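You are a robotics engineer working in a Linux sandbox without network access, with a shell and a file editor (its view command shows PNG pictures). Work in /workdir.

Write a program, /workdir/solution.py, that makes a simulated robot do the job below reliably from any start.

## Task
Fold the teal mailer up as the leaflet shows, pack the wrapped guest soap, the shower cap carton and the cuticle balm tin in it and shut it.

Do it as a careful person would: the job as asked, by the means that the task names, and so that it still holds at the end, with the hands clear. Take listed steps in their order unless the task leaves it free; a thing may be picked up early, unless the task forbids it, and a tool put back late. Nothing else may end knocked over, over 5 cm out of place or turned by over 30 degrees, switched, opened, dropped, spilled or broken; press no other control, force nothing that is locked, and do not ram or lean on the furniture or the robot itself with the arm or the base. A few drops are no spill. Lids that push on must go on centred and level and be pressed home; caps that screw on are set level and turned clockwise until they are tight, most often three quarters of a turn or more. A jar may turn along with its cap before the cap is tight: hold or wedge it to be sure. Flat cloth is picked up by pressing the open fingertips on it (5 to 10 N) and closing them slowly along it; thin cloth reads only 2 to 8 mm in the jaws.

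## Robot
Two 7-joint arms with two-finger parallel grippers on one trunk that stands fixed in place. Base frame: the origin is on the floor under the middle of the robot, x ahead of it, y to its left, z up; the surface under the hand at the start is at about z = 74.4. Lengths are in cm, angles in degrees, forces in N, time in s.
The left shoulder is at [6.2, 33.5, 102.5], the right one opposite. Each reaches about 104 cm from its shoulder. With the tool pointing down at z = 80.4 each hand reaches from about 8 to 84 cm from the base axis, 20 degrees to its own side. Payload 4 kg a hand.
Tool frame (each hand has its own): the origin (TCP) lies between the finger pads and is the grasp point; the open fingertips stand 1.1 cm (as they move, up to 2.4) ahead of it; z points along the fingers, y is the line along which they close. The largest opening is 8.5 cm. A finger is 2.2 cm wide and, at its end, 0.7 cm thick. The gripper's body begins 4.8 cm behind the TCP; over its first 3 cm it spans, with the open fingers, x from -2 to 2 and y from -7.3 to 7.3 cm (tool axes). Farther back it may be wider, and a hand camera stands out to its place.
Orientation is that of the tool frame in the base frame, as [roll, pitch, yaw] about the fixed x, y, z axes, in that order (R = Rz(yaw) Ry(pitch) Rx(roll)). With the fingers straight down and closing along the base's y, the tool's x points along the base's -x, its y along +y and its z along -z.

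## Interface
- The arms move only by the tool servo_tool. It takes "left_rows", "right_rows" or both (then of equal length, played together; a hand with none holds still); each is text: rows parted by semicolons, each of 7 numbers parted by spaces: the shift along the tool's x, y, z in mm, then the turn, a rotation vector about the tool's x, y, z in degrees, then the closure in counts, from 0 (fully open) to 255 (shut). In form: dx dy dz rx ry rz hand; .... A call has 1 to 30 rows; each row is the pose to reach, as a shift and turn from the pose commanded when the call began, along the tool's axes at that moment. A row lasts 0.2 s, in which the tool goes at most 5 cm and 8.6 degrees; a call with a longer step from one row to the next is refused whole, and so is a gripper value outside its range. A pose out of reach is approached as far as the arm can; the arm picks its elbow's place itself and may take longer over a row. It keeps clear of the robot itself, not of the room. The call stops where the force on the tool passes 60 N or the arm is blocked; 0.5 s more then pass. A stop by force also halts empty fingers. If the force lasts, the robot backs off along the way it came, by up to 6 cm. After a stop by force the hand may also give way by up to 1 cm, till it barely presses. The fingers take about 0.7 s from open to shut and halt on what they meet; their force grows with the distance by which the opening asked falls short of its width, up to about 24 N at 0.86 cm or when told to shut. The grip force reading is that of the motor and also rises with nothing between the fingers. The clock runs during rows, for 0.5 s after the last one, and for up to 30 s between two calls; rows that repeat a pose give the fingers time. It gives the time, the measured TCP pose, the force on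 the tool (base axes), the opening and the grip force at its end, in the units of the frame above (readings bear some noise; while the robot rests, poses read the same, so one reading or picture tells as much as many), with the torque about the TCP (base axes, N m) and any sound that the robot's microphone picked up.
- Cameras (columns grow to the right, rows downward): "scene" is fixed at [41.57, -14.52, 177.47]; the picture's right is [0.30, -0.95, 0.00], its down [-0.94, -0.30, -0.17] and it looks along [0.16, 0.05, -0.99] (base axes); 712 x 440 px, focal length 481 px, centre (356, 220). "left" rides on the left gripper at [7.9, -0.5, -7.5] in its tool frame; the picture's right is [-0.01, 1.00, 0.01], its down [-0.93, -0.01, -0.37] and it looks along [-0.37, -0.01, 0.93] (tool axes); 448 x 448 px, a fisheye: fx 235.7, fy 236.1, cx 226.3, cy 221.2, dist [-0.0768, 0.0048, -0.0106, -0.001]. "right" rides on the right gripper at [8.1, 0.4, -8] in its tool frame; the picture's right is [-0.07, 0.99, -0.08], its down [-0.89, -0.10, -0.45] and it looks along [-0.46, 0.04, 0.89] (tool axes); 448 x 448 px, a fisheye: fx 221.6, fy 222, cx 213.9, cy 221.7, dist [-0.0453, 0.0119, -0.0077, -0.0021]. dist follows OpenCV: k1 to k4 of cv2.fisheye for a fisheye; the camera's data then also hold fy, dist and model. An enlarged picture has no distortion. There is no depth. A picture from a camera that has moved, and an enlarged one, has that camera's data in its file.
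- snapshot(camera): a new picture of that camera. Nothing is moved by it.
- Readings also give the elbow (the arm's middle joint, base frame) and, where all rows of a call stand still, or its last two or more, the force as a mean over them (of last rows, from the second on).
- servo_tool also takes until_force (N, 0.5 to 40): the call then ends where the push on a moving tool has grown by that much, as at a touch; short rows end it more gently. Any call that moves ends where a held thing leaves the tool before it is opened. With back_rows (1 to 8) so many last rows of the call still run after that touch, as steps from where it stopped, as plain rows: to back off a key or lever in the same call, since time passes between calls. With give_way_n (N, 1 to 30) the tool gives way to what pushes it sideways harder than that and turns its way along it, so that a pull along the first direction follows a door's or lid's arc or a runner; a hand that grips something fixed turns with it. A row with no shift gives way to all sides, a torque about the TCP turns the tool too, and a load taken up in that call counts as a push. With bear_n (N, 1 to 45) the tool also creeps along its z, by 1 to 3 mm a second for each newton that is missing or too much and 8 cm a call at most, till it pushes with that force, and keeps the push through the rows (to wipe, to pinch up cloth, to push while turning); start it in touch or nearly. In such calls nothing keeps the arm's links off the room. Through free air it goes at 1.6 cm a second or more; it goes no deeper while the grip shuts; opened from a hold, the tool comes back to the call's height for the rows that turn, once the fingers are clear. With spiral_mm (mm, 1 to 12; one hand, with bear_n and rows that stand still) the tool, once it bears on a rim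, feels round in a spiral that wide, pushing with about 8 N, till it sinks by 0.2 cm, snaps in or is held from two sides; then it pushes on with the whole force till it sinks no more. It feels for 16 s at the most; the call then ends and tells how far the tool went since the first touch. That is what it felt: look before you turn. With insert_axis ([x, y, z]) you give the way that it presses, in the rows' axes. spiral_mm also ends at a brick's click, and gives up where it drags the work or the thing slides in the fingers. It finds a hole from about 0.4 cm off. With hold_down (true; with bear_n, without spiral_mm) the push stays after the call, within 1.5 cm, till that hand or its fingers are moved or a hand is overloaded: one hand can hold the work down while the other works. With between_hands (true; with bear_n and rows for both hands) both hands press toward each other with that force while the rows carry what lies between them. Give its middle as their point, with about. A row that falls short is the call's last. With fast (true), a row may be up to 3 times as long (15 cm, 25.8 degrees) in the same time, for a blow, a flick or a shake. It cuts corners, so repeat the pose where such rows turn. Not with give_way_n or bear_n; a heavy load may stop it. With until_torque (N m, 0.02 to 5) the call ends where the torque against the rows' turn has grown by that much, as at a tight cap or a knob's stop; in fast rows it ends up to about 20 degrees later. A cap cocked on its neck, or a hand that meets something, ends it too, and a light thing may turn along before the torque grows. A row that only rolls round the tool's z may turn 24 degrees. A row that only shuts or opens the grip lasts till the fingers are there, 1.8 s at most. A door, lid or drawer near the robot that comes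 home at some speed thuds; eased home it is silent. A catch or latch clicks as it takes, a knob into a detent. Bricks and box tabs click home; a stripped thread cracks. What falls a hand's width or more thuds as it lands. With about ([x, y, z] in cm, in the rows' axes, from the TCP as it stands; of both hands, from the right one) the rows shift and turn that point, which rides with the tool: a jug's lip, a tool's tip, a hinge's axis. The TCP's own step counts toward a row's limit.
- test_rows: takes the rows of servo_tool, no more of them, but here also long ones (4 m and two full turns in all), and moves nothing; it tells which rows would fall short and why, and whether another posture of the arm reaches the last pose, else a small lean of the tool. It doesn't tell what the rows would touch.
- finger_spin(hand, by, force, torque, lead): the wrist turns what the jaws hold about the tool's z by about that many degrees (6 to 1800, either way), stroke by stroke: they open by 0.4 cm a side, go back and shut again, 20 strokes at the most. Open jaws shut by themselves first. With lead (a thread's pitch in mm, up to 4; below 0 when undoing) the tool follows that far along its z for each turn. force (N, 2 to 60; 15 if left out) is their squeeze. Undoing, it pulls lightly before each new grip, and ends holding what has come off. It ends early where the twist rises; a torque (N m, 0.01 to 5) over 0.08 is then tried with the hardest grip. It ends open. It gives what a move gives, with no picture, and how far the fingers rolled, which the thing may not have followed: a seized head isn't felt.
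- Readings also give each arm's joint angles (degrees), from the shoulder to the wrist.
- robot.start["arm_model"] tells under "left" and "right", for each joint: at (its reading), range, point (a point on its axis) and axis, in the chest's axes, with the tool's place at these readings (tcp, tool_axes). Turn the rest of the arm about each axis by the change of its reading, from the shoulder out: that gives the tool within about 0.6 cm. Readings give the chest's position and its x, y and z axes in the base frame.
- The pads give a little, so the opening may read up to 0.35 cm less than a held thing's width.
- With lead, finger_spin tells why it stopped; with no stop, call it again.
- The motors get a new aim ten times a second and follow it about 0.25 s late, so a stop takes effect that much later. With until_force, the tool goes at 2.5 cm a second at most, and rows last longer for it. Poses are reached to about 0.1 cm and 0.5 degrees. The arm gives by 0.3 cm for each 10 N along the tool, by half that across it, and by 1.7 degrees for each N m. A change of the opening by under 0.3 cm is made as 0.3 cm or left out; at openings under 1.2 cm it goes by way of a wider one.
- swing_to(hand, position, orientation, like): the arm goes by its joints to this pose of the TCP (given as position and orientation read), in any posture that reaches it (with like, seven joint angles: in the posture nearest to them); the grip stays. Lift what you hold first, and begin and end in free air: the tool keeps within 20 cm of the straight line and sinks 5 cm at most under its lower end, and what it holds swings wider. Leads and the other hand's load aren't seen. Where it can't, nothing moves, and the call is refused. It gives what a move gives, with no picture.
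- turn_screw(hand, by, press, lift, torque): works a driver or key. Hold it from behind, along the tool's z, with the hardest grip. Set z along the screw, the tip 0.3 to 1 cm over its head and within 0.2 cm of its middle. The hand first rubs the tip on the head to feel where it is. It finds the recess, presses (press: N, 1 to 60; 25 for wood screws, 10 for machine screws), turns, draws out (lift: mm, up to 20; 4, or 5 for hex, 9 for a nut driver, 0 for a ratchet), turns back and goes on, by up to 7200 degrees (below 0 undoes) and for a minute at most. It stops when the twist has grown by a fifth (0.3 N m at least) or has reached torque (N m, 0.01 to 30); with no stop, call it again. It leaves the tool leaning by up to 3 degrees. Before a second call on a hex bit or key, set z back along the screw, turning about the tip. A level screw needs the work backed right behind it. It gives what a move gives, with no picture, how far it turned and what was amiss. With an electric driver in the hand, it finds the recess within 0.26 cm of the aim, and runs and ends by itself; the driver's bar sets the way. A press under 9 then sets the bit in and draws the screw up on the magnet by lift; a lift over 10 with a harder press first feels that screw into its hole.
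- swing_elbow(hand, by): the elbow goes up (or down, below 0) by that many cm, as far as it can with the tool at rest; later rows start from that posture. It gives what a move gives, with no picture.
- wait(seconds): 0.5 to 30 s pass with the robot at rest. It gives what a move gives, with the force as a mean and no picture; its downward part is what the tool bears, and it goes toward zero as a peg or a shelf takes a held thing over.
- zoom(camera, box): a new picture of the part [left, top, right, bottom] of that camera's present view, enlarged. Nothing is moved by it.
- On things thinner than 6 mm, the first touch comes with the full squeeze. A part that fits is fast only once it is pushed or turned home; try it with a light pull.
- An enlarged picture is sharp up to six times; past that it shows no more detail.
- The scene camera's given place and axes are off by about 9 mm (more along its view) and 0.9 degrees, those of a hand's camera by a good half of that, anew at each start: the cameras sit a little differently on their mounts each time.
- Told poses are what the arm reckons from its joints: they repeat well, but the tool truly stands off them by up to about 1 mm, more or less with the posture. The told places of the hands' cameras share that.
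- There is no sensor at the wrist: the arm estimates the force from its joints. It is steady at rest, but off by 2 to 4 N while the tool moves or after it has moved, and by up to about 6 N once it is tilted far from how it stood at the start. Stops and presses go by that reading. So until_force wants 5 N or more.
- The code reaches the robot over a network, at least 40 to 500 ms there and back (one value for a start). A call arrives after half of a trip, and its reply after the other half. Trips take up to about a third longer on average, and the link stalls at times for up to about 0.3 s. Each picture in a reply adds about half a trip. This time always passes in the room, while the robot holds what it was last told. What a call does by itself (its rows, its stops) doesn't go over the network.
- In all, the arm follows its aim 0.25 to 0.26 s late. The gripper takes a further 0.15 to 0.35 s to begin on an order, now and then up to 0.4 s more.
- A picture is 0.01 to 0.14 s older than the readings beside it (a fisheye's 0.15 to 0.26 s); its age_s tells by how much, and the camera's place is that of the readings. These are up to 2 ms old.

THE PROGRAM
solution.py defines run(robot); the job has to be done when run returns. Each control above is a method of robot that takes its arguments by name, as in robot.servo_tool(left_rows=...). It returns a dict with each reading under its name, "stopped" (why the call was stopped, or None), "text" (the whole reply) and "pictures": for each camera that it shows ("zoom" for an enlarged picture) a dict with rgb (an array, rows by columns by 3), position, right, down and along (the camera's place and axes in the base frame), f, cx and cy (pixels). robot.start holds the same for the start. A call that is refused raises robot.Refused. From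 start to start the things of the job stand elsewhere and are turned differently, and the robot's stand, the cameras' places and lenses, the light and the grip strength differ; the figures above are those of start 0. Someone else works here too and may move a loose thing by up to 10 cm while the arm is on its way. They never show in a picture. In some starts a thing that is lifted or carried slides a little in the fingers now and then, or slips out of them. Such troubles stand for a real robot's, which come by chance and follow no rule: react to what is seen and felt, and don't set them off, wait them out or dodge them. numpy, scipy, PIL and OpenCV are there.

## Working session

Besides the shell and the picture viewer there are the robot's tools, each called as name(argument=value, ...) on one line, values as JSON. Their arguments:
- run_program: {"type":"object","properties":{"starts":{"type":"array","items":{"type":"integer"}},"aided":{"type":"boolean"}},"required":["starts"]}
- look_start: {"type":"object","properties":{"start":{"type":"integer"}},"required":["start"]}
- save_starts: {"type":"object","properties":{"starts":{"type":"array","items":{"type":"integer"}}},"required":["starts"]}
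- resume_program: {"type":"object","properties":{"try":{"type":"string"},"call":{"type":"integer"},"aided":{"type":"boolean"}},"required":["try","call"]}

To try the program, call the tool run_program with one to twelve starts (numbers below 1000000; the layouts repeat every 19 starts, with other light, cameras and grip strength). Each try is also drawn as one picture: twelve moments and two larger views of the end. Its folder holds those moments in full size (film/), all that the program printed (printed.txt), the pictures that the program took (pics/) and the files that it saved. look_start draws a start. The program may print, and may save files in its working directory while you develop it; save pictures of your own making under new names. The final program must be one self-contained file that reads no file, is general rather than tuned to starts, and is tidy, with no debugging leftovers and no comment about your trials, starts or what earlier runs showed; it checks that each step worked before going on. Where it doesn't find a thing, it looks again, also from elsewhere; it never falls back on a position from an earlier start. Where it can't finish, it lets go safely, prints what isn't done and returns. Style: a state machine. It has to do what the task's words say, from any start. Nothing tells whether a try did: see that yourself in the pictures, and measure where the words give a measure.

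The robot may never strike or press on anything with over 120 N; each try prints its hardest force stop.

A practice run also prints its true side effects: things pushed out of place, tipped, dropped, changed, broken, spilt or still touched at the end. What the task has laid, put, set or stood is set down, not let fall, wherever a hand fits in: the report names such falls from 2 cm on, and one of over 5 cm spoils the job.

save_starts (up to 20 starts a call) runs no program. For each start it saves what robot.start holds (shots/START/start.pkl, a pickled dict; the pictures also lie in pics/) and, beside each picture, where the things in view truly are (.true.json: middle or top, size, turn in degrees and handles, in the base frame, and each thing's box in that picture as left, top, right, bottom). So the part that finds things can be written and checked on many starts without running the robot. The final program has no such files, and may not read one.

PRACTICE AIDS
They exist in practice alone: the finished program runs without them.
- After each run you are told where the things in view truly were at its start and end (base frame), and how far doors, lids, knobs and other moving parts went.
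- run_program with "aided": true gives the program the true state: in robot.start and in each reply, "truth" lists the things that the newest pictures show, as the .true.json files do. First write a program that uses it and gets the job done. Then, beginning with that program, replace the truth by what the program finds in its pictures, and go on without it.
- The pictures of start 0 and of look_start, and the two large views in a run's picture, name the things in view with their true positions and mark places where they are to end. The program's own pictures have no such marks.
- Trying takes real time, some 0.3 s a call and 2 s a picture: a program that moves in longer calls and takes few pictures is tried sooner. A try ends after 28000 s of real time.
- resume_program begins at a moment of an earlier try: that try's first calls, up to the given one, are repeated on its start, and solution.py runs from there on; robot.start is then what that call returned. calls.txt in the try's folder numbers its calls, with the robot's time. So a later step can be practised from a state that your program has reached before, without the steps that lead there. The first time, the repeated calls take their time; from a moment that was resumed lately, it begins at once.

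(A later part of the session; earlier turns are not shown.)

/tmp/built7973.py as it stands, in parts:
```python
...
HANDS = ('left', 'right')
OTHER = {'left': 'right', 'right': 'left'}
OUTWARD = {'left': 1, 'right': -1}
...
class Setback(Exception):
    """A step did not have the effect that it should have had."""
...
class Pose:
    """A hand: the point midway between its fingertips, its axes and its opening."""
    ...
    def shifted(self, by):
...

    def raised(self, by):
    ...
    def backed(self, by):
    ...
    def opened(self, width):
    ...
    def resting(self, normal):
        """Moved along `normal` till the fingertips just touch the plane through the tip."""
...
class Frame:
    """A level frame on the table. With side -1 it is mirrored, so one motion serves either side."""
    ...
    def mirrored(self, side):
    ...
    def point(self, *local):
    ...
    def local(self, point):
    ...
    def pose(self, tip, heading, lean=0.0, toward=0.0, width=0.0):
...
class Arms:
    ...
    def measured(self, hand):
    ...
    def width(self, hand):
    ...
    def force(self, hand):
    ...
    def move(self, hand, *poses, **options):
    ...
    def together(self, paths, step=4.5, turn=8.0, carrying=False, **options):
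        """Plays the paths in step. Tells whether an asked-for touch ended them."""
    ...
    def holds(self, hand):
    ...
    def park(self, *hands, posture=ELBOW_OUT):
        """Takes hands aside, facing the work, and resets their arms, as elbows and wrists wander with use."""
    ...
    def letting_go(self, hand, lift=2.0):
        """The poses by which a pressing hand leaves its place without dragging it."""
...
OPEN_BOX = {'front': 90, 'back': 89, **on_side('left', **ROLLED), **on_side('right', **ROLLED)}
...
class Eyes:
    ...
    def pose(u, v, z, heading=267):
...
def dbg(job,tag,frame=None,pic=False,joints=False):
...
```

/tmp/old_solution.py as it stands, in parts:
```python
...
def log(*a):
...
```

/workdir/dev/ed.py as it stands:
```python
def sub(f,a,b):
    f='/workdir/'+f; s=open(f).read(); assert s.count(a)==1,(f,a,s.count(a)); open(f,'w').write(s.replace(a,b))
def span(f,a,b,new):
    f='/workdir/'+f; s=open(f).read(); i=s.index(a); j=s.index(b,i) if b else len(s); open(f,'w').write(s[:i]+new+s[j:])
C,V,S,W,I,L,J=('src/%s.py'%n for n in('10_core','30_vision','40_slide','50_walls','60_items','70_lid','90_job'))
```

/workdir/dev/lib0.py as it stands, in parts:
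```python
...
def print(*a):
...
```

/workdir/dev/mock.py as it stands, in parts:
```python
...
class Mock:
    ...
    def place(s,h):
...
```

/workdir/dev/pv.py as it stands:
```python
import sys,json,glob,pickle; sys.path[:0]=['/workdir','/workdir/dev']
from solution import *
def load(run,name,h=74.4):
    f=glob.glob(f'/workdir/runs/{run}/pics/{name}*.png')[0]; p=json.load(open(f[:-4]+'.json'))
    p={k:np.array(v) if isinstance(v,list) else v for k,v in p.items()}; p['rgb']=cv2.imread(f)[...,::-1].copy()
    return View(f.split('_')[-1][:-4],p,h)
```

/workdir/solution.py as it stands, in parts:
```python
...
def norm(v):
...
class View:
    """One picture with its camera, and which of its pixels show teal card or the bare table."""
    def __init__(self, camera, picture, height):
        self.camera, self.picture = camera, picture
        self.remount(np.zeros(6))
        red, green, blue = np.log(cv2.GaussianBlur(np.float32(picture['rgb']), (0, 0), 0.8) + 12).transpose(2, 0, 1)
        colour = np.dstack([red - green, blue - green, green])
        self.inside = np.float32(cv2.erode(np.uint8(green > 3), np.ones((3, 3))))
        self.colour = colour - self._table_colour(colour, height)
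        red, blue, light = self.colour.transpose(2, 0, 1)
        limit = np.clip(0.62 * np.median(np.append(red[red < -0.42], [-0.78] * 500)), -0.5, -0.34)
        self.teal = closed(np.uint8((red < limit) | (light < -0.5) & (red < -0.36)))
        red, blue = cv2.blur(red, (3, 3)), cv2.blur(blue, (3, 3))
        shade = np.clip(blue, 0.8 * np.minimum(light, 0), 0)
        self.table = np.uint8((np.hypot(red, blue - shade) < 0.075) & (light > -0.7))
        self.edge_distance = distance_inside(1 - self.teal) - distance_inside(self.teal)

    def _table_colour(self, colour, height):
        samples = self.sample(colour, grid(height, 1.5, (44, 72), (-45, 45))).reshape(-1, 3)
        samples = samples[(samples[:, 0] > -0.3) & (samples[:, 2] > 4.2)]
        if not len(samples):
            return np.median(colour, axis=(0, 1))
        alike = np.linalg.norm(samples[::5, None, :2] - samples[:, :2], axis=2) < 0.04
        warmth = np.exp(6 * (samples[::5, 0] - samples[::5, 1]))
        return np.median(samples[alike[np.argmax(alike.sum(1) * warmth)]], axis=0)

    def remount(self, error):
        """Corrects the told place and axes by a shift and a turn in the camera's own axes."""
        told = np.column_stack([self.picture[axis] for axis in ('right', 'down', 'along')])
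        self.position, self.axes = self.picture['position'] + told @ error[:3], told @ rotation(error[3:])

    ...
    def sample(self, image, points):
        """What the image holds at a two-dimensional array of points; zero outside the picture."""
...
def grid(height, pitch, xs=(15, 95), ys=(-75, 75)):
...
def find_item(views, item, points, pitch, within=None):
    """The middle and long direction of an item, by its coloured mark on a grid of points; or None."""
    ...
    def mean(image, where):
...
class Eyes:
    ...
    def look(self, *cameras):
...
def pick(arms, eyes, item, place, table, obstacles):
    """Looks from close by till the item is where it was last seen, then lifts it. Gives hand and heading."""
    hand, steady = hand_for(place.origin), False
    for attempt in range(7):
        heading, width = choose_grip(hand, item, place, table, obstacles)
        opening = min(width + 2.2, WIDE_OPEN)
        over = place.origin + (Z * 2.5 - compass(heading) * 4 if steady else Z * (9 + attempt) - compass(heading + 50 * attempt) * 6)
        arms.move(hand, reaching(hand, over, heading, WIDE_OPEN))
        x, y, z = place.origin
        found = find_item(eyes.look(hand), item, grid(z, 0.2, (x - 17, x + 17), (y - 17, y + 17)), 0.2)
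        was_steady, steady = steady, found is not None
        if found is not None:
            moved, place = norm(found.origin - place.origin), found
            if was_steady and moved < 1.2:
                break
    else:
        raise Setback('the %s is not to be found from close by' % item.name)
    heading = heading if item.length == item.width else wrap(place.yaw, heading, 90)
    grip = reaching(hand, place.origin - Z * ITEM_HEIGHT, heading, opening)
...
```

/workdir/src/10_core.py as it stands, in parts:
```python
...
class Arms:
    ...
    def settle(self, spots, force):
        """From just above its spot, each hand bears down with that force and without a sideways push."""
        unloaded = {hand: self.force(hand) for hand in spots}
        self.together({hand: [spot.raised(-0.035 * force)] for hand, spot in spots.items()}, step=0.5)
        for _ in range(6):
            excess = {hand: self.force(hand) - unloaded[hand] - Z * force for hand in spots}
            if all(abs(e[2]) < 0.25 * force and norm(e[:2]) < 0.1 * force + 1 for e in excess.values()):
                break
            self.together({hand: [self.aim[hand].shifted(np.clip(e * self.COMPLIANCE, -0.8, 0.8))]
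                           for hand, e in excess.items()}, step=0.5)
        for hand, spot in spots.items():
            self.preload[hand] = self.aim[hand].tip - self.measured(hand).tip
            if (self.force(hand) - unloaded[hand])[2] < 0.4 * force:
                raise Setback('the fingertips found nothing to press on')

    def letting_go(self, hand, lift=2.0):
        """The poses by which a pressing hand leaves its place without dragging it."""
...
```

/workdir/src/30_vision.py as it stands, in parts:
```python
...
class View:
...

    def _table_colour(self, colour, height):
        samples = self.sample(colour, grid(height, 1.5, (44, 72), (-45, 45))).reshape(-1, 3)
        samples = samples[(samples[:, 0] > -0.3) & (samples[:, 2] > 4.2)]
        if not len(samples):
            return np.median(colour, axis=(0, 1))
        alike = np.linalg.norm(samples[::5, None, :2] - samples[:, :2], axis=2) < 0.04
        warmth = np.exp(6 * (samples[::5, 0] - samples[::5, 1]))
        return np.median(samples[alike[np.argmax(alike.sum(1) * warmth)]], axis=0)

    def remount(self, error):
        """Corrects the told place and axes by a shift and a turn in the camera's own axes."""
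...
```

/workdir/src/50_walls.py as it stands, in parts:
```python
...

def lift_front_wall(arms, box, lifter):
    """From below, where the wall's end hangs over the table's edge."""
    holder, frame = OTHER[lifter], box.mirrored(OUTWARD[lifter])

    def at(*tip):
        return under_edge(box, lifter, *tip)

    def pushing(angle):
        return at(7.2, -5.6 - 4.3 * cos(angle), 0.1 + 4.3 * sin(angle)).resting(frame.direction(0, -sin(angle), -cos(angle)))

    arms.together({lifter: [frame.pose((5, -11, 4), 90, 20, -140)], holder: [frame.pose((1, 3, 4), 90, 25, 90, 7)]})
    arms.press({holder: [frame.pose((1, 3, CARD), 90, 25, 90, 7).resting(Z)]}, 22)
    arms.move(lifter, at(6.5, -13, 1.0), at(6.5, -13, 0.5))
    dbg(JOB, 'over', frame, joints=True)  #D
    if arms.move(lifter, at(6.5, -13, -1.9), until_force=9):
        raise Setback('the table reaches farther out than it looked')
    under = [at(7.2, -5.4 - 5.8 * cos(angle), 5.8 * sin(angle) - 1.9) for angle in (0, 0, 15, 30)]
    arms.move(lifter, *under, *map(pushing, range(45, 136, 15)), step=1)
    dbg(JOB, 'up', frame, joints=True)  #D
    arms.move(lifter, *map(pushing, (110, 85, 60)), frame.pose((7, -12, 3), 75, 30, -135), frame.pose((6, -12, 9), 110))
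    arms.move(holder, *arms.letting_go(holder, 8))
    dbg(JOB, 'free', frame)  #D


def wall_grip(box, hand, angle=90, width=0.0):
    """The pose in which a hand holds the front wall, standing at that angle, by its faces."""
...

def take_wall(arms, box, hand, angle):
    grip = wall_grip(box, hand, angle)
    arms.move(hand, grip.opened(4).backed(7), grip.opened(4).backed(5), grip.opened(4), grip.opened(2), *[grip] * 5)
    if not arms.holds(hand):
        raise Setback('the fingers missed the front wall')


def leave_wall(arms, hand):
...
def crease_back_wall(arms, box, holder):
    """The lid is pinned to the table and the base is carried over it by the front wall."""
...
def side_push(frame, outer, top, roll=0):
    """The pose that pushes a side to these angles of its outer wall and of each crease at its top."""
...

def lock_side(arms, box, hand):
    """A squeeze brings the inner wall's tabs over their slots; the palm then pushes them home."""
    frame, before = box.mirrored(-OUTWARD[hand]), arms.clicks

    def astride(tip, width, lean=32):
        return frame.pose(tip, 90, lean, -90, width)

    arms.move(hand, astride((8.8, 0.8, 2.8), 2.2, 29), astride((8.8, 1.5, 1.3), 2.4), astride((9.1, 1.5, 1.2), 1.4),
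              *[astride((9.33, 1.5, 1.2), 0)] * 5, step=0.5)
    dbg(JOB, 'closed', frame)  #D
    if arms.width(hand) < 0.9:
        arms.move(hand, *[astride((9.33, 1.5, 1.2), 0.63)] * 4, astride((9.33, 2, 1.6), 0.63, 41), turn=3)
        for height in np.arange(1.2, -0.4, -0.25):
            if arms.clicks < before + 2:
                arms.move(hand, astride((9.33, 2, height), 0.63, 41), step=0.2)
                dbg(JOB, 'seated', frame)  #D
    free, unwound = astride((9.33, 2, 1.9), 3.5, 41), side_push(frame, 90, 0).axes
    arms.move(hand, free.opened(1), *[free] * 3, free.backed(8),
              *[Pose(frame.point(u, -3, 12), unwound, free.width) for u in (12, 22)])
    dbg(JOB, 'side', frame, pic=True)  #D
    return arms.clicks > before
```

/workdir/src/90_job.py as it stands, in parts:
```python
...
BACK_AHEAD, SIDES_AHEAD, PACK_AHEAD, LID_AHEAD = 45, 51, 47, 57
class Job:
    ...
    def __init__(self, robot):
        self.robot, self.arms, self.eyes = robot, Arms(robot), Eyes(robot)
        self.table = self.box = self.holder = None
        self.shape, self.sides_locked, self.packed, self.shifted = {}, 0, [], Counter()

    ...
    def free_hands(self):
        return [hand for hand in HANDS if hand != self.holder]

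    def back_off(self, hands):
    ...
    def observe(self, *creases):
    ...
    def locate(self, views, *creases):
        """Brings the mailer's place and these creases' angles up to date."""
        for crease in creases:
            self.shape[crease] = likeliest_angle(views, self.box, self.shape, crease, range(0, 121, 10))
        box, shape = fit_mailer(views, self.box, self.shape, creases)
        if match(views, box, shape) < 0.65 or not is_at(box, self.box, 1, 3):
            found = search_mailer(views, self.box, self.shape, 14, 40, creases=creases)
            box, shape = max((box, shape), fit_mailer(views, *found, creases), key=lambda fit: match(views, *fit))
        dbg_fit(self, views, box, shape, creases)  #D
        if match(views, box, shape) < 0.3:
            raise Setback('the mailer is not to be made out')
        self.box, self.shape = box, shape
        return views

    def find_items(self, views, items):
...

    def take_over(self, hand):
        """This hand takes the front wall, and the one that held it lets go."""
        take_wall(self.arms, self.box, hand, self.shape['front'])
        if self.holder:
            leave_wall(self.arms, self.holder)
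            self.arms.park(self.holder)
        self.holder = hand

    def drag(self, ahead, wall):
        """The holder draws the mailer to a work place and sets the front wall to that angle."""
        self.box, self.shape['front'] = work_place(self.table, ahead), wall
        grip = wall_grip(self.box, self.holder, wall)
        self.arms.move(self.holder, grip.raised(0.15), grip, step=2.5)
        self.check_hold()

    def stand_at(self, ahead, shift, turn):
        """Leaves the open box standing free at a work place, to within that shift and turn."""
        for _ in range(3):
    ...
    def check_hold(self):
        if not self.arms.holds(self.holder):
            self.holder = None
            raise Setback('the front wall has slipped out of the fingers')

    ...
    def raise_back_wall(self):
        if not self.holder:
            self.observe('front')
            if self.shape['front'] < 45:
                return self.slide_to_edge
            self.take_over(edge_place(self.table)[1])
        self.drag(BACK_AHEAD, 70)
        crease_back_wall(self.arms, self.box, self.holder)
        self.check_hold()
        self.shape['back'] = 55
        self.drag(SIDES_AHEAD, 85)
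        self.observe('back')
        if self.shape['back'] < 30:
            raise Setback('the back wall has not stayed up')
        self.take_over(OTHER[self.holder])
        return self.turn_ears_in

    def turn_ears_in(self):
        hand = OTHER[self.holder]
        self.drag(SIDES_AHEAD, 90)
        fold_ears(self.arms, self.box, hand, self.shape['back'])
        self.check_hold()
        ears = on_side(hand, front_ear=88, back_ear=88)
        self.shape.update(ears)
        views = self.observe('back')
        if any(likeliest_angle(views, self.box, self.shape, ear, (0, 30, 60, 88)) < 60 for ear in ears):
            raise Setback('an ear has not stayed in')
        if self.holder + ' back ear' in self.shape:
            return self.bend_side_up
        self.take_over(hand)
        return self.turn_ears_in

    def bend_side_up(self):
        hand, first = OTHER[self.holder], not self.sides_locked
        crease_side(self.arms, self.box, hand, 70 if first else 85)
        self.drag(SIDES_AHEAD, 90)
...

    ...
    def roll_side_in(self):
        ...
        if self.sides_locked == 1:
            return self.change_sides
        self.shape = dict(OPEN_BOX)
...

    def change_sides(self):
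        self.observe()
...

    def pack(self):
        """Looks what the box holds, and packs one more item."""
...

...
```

View /workdir/dev/v.png

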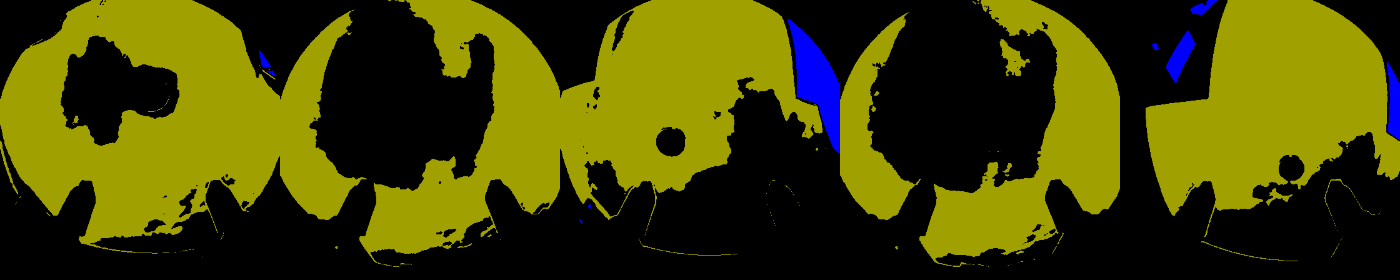

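```bash
cd /workdir/dev && cp ../solution.py /tmp/old_solution.py && python3 - <<'E'
from ed import *
sub(V,"""        self.colour = colour - self._table_colour(colour, height)
        red, blue, light = self.colour.transpose(2, 0, 1)
""","""        glare = red > math.log(251 + 12)
        self.colour = colour - self._table_colour(colour, glare, height)
        red, blue, light = self.colour.transpose(2, 0, 1)
        red[glare] = np.maximum(red[glare], 0)
""")
span(V,"    def _table_colour","    def remount",'''    def _table_colour(self, colour, glare, height):
        """The commonest warm colour where the table should be; overexposed pixels count little."""
        samples = self.sample(np.dstack([colour, np.float32(glare)]), grid(height, 1.5, (44, 72), (-45, 45))).reshape(-1, 4)
        samples = samples[(samples[:, 0] > -0.3) & (samples[:, 2] > 4.2)]
        if not len(samples):
            return np.median(colour, axis=(0, 1))
        alike = np.linalg.norm(samples[::5, None, :2] - samples[:, :2], axis=2) < 0.04
        warmth = np.exp(6 * (samples[::5, 0] - samples[::5, 1]))
        return np.median(samples[alike[np.argmax(alike @ (1 - 0.9 * samples[:, 3]) * warmth)], :3], axis=0)

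''')
sub(I,"""        found = find_item(eyes.look(hand), item, grid(z, 0.2, (x - 17, x + 17), (y - 17, y + 17)), 0.2)
""","""        views, points = eyes.look(hand), grid(z, 0.2, (x - 17, x + 17), (y - 17, y + 17))
        expected = np.linalg.norm(points - place.origin, axis=2) < 2.5
        found = find_item(views, item, points, 0.2) or find_item(views, item, points, 0.2, expected)
""")
E
cd ..; dev/B; python3 /tmp/t2.py | cut -c1-75; cat > /tmp/t3.py <<'E'
import sys; sys.path[:0]=['/workdir/dev','/tmp']
from pv import *; import old_solution as O
r=[]
for f in sorted(glob.glob('/workdir/runs/04[25]*/pics/*.png'))[::3]:
    run,n=f.split('/')[3],f.split('/')[-1][:-4]
    if 'zoom' in n: continue
    v=load(run,n); o=O.View(v.camera,v.picture,74.4); r.append((v.table.mean()-o.table.mean(),abs(v.teal.astype(int)-o.teal).mean(),run,n))
r.sort(); print(len(r)); [print('%.2f %.3f %s %s'%x) for x in r[:5]+r[-5:]]; print(max(r,key=lambda x:x[1]))
E
python3 /tmp/t3.py
```

```text
361 [72.6 16.4 76. ] [72.6 16.4 76. ] [ 0.17  0.39 -0.1 ] [252. 189. 204.] 
364 None [73.4 16.4 76. ] [0.18 0.28 0.96] [252. 181. 195.] [[255, 226, 161
367 None [72.6 16.4 76. ] [ 0.26  0.45 -0.08] [252. 167. 182.] [[242, 210, 
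370 None [72.4 16.4 76. ] [0.26 0.29 0.87] [252. 167. 182.] [[251, 220, 153
373 None None [0.03 0.33 0.02] [254. 230. 237.] [[255, 230, 168], [255, 244
359
-0.25 0.002 042_start0 238_left
-0.24 0.002 045_start0 332_left
-0.17 0.001 045_start0 290_left
-0.17 0.001 045_start0 263_left
-0.15 0.002 045_start0 439_left
0.04 0.000 042_start0 078_left
0.07 0.000 045_start0 379_left
0.07 0.000 042_start0 000_left
0.07 0.000 045_start0 000_left
0.19 0.002 042_start0 115_left
(np.float64(0.01801159917091838), np.float64(0.004603794642857143), '042_start0', '089_left')
```

```bash
cd /workdir/dev && python3 - <<'E'
from ed import *
sub(V,"self._table_colour(colour, glare, height)","self._table_colour(colour, height)")
span(V,"    def _table_colour","    def remount",'''    def _table_colour(self, colour, height):
        samples = self.sample(colour, grid(height, 1.5, (44, 72), (-45, 45))).reshape(-1, 3)
        samples = samples[(samples[:, 0] > -0.3) & (samples[:, 2] > 4.2)]
        if not len(samples):
            return np.median(colour, axis=(0, 1))
        alike = np.linalg.norm(samples[::5, None, :2] - samples[:, :2], axis=2) < 0.04
        warmth = np.exp(6 * (samples[::5, 0] - samples[::5, 1]))
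        return np.median(samples[alike[np.argmax(alike.sum(1) * warmth)]], axis=0)

''')
E
cd ..; dev/B; python3 /tmp/t2.py | cut -c1-75; python3 /tmp/t3.py
```

```text
361 [72.6 16.4 76. ] [72.6 16.4 76. ] [ 0.24  0.32 -0.25] [252. 189. 204.] 
364 None [73.4 16.4 76. ] [ 0.32  0.31 -0.34] [252. 181. 195.] [[255, 226, 
367 [72.6 16.4 76. ] [72.6 16.4 76. ] [ 0.29  0.39 -0.3 ] [252. 167. 182.] 
370 None [72.6 16.4 76. ] [ 0.41  0.31 -0.42] [252. 167. 182.] [[251, 220, 
373 None None [0.04 0.32 0.01] [254. 230. 237.] [[255, 230, 168], [255, 244
359
0.00 0.000 042_start0 007_scene
0.00 0.000 042_start0 019_right
0.00 0.000 042_start0 037_right
0.00 0.000 042_start0 062_scene
0.00 0.000 042_start0 068_left
0.04 0.000 042_start0 078_left
0.05 0.000 045_start0 448_left
0.07 0.000 045_start0 379_left
0.08 0.000 042_start0 000_left
0.08 0.000 045_start0 000_left
(np.float64(0.0), np.float64(0.0), '042_start0', '007_scene')
```

```bash
cd /workdir/dev && python3 - <<'E'
from ed import *
span(W,"def lock_side",None,'''def lock_side(arms, box, hand):
    """A squeeze brings the inner wall's tabs over their slots; the palm then pushes them home.

    A bracing hand eases off meanwhile, as it would hold the front wall in under the side's top."""
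    frame, holder, before = box.mirrored(-OUTWARD[hand]), OTHER[hand], arms.clicks
    hold = arms.aim[holder]

    def astride(tip, width, lean=32):
        return frame.pose(tip, 90, lean, -90, width)

    if arms.move(hand, astride((8.8, 0.8, 2.8), 2.2, 29), astride((8.8, 1.5, 1.3), 2.4), step=0.5, until_force=30):
        raise Setback('the fingers do not get down astride the side')
    arms.move(hand, astride((9.1, 1.5, 1.2), 1.4), *[astride((9.33, 1.5, 1.2), 0)] * 5, step=0.5)
    dbg(JOB, 'closed', frame)  #D
    if arms.width(hand) < 0.9:
        arms.together({hand: [astride((9.33, 1.5, 1.2), 0.63)] * 4 + [astride((9.33, 2, 1.6), 0.63, 41)],
                       holder: [hold.shifted(-1.3 * arms.preload.get(holder, 0))]}, turn=3)
        for height in np.arange(1.2, -0.9, -0.25):
            if arms.clicks < before + 2:
                arms.move(hand, astride((9.33, 2, height), 0.63, 41), step=0.2)
                dbg(JOB, 'seated', frame)  #D
    free, unwound = astride((9.33, 2, 1.9), 3.5, 41), side_push(frame, 90, 0).axes
    arms.together({holder: [hold], hand: [free.opened(1), *[free] * 3, free.backed(8),
                                          *[Pose(frame.point(u, -3, 12), unwound, free.width) for u in (12, 22)]]})
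    dbg(JOB, 'side', frame, pic=True)  #D
    return arms.clicks > before
''')
sub(J,"""            raise Setback('the mailer is not to be made out')
""","""            raise Setback('the mailer is not to be made out')
        if self.holder and self.arms.holds(self.holder):
            box = Frame(self.box.point(np.clip(self.box.local(box.origin)[0], -1.5, 1.5), 0, 0), self.box.yaw)
""")
sub(J,'''"""Brings the mailer's place and these creases' angles up to date."""''','''"""Brings the mailer's place and these creases' angles up to date. Held, it can only slip sideways."""''')
E
grep -h "^held" ../runs/045*/log.txt | cut -c1-110; python3 - <<'E'
import pickle,glob
for f in sorted(glob.glob('/workdir/runs/045*/states.pkl')):
    S=pickle.load(open(f,'rb'))
    for k,b in S.items():
        d=pickle.loads(b)
        if d['state']=='roll_side_in' and d['preload']: print(f[-20:-11],k,{h:v.round(2) for h,v in d['preload'].items()})
E
```

```text
held #177 t=393 |l[8.3 1.7 6.4] F[ 2 0 11] w8.50 |r[-4.2 -5.6 3.3] F[0 0 0] w0.20 |M[-0.2 -0. 0.2] -0 0 fw=90 
held #188 t=360 |l[8.3 1.5 6.4] F[2 2 8] w8.50 |r[-4.2 -5.7 3.2] F[ 0 0 -1] w0.20 |M[-0.1 -0.2 0.2] -0 0 bw=88
held #171 t=302 |l[-4.3 -5.5 3.3] F[-3 0 -1] w0.20 |r[8.3 1.6 6.4] F[ 4 2 12] w8.50 |M[-0.3 0.1 0.2] -0 0 fw=9
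held #206 t=358 |l[8.3 1.5 6.3] F[ 1 1 10] w8.50 |r[-4.2 -5.6 3.4] F[-4 -3 0] w0.19 |M[-0.1 -0. 0.2] -0 0 fw=9
held #206 t=367 |l[8.4 1.5 6.4] F[0 1 8] w8.50 |r[-4.2 -5.6 3.3] F[-2 4 0] w0.19 |M[-0.3 -0. 0.2] -0 0 fw=91 l
45_start0 182 {'left': array([-0.1 ,  0.06, -0.51])}
5_start10 193 {'left': array([ 0.03,  0.06, -0.49])}
45_start4 176 {'right': array([-0.02, -0.08, -0.54])}
45_start5 211 {'left': array([ 0.08,  0.04, -0.54])}
45_start8 211 {'left': array([ 0.02, -0.01, -0.52])}
```

```bash
cd /workdir/dev && python3 - <<'E'
from ed import *
sub(J,"""        return [hand for hand in HANDS if hand != self.holder]
""","""        return [hand for hand in HANDS if hand != self.holder or not (self.arms.holds(hand) or hand in self.arms.preload)]
""")
span(J,"    def take_over","    def drag",'''    def take_over(self, hand):
        """This hand takes the front wall, and the one that held it lets go."""
        take_wall(self.arms, self.box, hand, self.shape['front'])
        self.holder = hand
        if self.arms.holds(OTHER[hand]):
            leave_wall(self.arms, OTHER[hand])
            self.arms.park(OTHER[hand])

    def working_hand(self):
        """The hand that is free for the folding, once the holder is sure to have the mailer."""
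        if self.holder in self.free_hands():
            self.observe('front')
            self.take_over(self.holder)
            self.drag(SIDES_AHEAD, 90)
        return OTHER[self.holder]

''')
sub(J,"""            if self.holder:
                self.drag(ahead, OPEN_BOX['front'])
                leave_wall(self.arms, self.holder)
                self.holder = None
""","""            if self.holder and self.arms.holds(self.holder):
                self.drag(ahead, OPEN_BOX['front'])
                leave_wall(self.arms, self.holder)
            self.holder = None
""")
sub(J,"""            self.holder = None
            raise Setback('the front wall has slipped""","""            raise Setback('the front wall has slipped""")
sub(J,"""        if not self.holder:
            self.observe('front')
            if self.shape['front'] < 45:
                return self.slide_to_edge
""","""        if len(self.free_hands()) == 2:
            self.observe('front', *{'back'} & set(self.shape))
            if self.shape['front'] < (20 if 'back' in self.shape else 45):
                return self.slide_to_edge
""")
sub(J,"""        crease_back_wall(self.arms, self.box, self.holder)
        self.check_hold()
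        self.shape['back'] = 55
""","""        self.shape['back'] = 55
        crease_back_wall(self.arms, self.box, self.holder)
        self.check_hold()
""")
sub(J,"""        hand = OTHER[self.holder]
        self.drag(SIDES_AHEAD, 90)
        fold_ears""","""        hand = self.working_hand()
        self.drag(SIDES_AHEAD, 90)
        fold_ears""")
sub(J,"hand, first = OTHER[self.holder], not self.sides_locked","hand, first = self.working_hand(), not self.sides_locked")
sub(J,"""        hand = OTHER[self.holder]
        brace_walls""","""        hand = self.working_hand()
        brace_walls""")
sub(J,"""        hand = OTHER[self.holder]
        curled = hand + ' top' in self.shape
""","""        hand = self.working_hand()
        curled = hand + ' top' in self.shape
        if curled:
            self.observe('front', 'back')
            if not self.sides_locked and min(self.shape['front'], self.shape['back']) < 80:
                return self.end_bracing
""")
span(J,"    def change_sides","    def pack",'''    def end_bracing(self):
        """The free hand takes the front wall, for the second side or to brace the walls anew."""
        self.observe()
        bracer = self.holder
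        self.take_over(OTHER[bracer])
        self.arms.move(bracer, *self.arms.letting_go(bracer), self.arms.aim[bracer].raised(2.5).backed(9))
        self.drag(SIDES_AHEAD, 90)
        return self.bend_side_up if self.sides_locked else self.stand_walls_up

''')
sub(J,"return self.change_sides","return self.end_bracing")
span(W,"def take_wall","    if not arms.holds",'''def take_wall(arms, box, hand, angle):
    grip = wall_grip(box, hand, max(angle, 48))
    wide = grip.opened(np.interp(angle, (20, 40), (6, 4)))
    wide = wide.raised(max(0, wide.resting(Z).tip[2] - 2 * wide.tip[2] + box.origin[2]))
    arms.move(hand, wide.backed(7), wide.backed(5), wide, grip.opened(2), *[grip] * 5)
''')
E
grep -n "stand_walls_up(self" -A9 ../src/90_job.py
```

```text
269:    def stand_walls_up(self):
270-        hand = self.working_hand()
271-        brace_walls(self.arms, self.box, hand, self.shape['back'])
272-        if likeliest_angle(self.eyes.look('scene', *HANDS), self.box, {**self.shape, 'back': 90}, 'back', (20, 45, 90)) < 90:
273-            raise Setback('the back wall has not come upright')
274-        leave_wall(self.arms, self.holder)
275-        self.holder, self.shape['back'] = hand, 90
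276-        return self.roll_side_in
277-
278-    def roll_side_in(self):
```

```bash
cd /workdir/dev && python3 - <<'E'
from ed import *
sub(J,"""        return self.bend_side_up if self.sides_locked else self.stand_walls_up
""","""        if self.sides_locked:
            return self.bend_side_up
        self.observe('back')
        return self.stand_walls_up
""")
sub(C,"""            self.preload[hand] = self.aim[hand].tip - self.measured(hand).tip
            if (self.force(hand) - unloaded[hand])[2] < 0.4 * force:
                raise Setback('the fingertips found nothing to press on')
""","""            if (self.force(hand) - unloaded[hand])[2] < 0.4 * force:
                raise Setback('the fingertips found nothing to press on')
            self.preload[hand] = self.aim[hand].tip - self.measured(hand).tip
""")
E
cat > f1.py <<'E'
PICS=False
_ls,_fe,N_=lock_side,fold_ears,Counter()
def fold_ears(arms,box,hand,a):
    N_['e']+=1
    if N_['e']==1:
        h=OTHER[hand]; arms.move(h,*[arms.aim[h].opened(2)]*3,arms.aim[h].opened(2).backed(5),*[arms.aim[h].backed(5)]*3); return
    _fe(arms,box,hand,a)
def lock_side(arms,box,hand):
    N_['l']+=1
    if N_['l']==2: h=OTHER[hand]; arms.move(h,arms.aim[h].raised(2),arms.aim[h].raised(2).backed(8))
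    if N_['l'] in(1,2,4): raise Setback('injected')
    return _ls(arms,box,hand)
E
cd ..; dev/M f1.py "layout=6,muc=.27" > /tmp/o.txt; sed -n '/== turn_ears/,/== pack/p' /tmp/o.txt | grep -E "^(==|SETB|fit|behind|Trace|.*Error|Not)" | sed -E 's/^(SETB[^#]*).*/\1/; s/^(== [a-z_]*).*/\1/; s/#.* match/match/; s/#.*\|M/|M/' | cut -c1-190; tail -1 /tmp/o.txt
```

```text
== turn_ears_in
fit match 0.58 back=24 |M[0. 0.3 2.3] 0.1 bw=49 fw=67 l=-3  >> r.pad0/fw:24 r.pad1/fw:24
SETBACK an ear has not stayed in 
== turn_ears_in
behind |M[-0.1 0.1 0.1] -0 0 bw=58 fw=90 l=-2  >> r.pad0/fw:24 r.pad1/fw:24
fit match 0.82 back=53 |M[ 0. -0. 0.1] 0.0 bw=55 fw=90 lbe=89 lfe=88 l=-2  >> r.pad0/fw:24 r.pad1/fw:24
== turn_ears_in
behind |M[0. 0. 0.1] -0 0 bw=55 fw=89 lbe=89 lfe=88 l=-2  >> l.pad0/fw:24 l.pad1/fw:24
fit match 0.82 back=53 |M[ 0. -0. 0.1] -0.1 bw=55 fw=89 lbe=89 lfe=88 l=-2 rbe=88 rfe=88  >> l.pad0/fw:24 l.pad1/fw:24
== bend_side_up
fit match 0.82 right outer=32 left outer=2 back=53 |M[ 0. -0. 0.1] -0.2 bw=55 fw=89 lbe=89 lfe=88 low=2 l=-2 rbe=88 rfe=88 riw=-13 row=40 rwt=-7  >> l.pad0/fw:24 l.pad1/fw:24 r.pad1/riw:0
== stand_walls_up
== roll_side_in
SETBACK injected 
== roll_side_in
fit match 0.73 front=24 back=53 |M[-0. -0. 0.1] -0.1 bw=55 fw=25 lbe=88 lfe=47 low=4 lwt=1 l=-2 rbe=89 rfe=87 riw=47 row=42 rwt=49
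== end_bracing
fit match 0.74 |M[0. 0. 0.1] -0.1 bw=55 fw=25 lbe=88 lfe=47 low=4 lwt=1 l=-2 rbe=88 rfe=87 riw=47 row=42 rwt=49
fit match 0.82 back=54 |M[ 0. -0. 0.1] 0.1 bw=55 fw=90 lbe=89 lfe=72 low=4 lwt=1 l=-2 rbe=88 rfe=88 riw=47 row=42 rwt=49  >> l.pad0/lfe:1 r.pad0/fw:28 r.pad1/fw:25 WARN {'r:SHORT': 8.5, 'r:s
== stand_walls_up
== roll_side_in
fit match 0.77 front=82 back=96 |M[-0.6 0. 0.1] -0.1 bw=92 fw=82 lbe=89 lfe=72 llw=15 low=4 lwt=1 l=6 rbe=89 rfe=88 riw=47 rlw=-1 row=42 rwt=49  >> l.inlink1/llw:1 l.pad0/lfe:1 l.pad1/bw:14 
SETBACK injected 
== roll_side_in
fit match 0.07 front=99 back=111 |M[-10.2 -11.3 -70.6] 80.2 bw=62 fw=25 lbe=88 lfe=72 llw=2 low=5 lwt=1 l=5 rbe=90 rfe=86 riw=46 row=42 rwt=47
SETBACK the mailer is not to be made out 
== roll_side_in
fit match 0.03 front=100 back=110 |M[ -46.9 -25. -390.7] -89.9 bw=65 fw=24 lbe=88 lfe=72 llw=2 low=5 lwt=1 l=6 rbe=89 rfe=87 riw=46 row=43 rwt=47
SETBACK the mailer is not to be made out 
Not done: folding the mailer up, packing the wrapped guest soap, packing the shower cap carton, packing the cuticle balm tin, shutting the mailer.
Not done: folding the mailer up, packing the wrapped guest soap, packing the shower cap carton, packing the cuticle balm tin, shutting the mailer.
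```

```bash
cd /workdir/dev && python3 - <<'E'
from ed import *
span(W,"def take_wall","    if not arms.holds",'''def take_wall(arms, box, hand, angle):
    if angle < LOWEST_WALL:
        raise Setback('the front wall lies too low to be taken')
    grip = wall_grip(box, hand, angle)
    arms.move(hand, grip.opened(4).backed(7), grip.opened(4).backed(5), grip.opened(4), grip.opened(2), *[grip] * 5)
''')
sub(W,"def lift_front_wall","LOWEST_WALL = 45\n\n\ndef lift_front_wall")
sub(J,"""            self.observe('front', *{'back'} & set(self.shape))
            if self.shape['front'] < (20 if 'back' in self.shape else 45):
""","""            self.observe('front', *self.shape.keys() & {'back'})
            if self.shape['front'] < LOWEST_WALL and self.shape.get('back', 0) < 15:
""")
E
cd ..; dev/M nopic.py "layout=7,muc=.27,quiet=2" | cut -c1-200 | tail; dev/B nopic.py
```

```text
seen T [ 56.7 -16.2  74. ] 0.9771949828962372 {'left': 3.013203129179566e-11, 'right': 0.0} WARN {'l:swing': 'dev6 sink6 [ 17  16  15  95  -5  69 138]', 'r:swing': 'dev8 sink8 [  33   18   38   96  -1
aside shower cap carton [ 64. -46.  74.] 
aside cuticle balm tin [70. 26. 74.] 
  item wrapped [ 75.6 -42.2] 136 score 0.37 err [0.  0.2] 1 WARN {'r:leaflet?': 7.7}
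  item wrapped [ 75.6 -42.2] 136 score 0.35 err [0.  0.2] 1 WARN {'r:leaflet?': 7.5}
gripped 19.5 #233 t=297  WARN {'r:leaflet?': 4.7}
fit #239 t=302 r=69 [51.5 -0. 74. ] -89.6 match 0.71  WARN {'r:leaflet?': 4.3}
shut #376 t=468 |M[0.1 0.2 0.1] 0 0 bw=86 fw=84 lbe=90 lfe=90 liw=92 llw=88 low=91 lwt=89 l=95 rbe=89 rfe=90 riw=92 rlw=87 row=90 rwt=89 tf=84 wra[ 3.8 -1.4 1. ] -4 sho[-5.5 -1.2 1.1] -7 cut[-0.8 -1.4
fit #384 t=473 r=102 [57.3 0. 74. ] -88.0 match 0.69 lid=90 tuck=90  WARN {'l:swing': 'dev5 sink4 [ 0 16 -1 94 -5 70 69]', 'r:swing': 'dev5 sink5 [ 12  19   9  90  -3  76 -11]'}
The mailer is folded, packed and shut.
```

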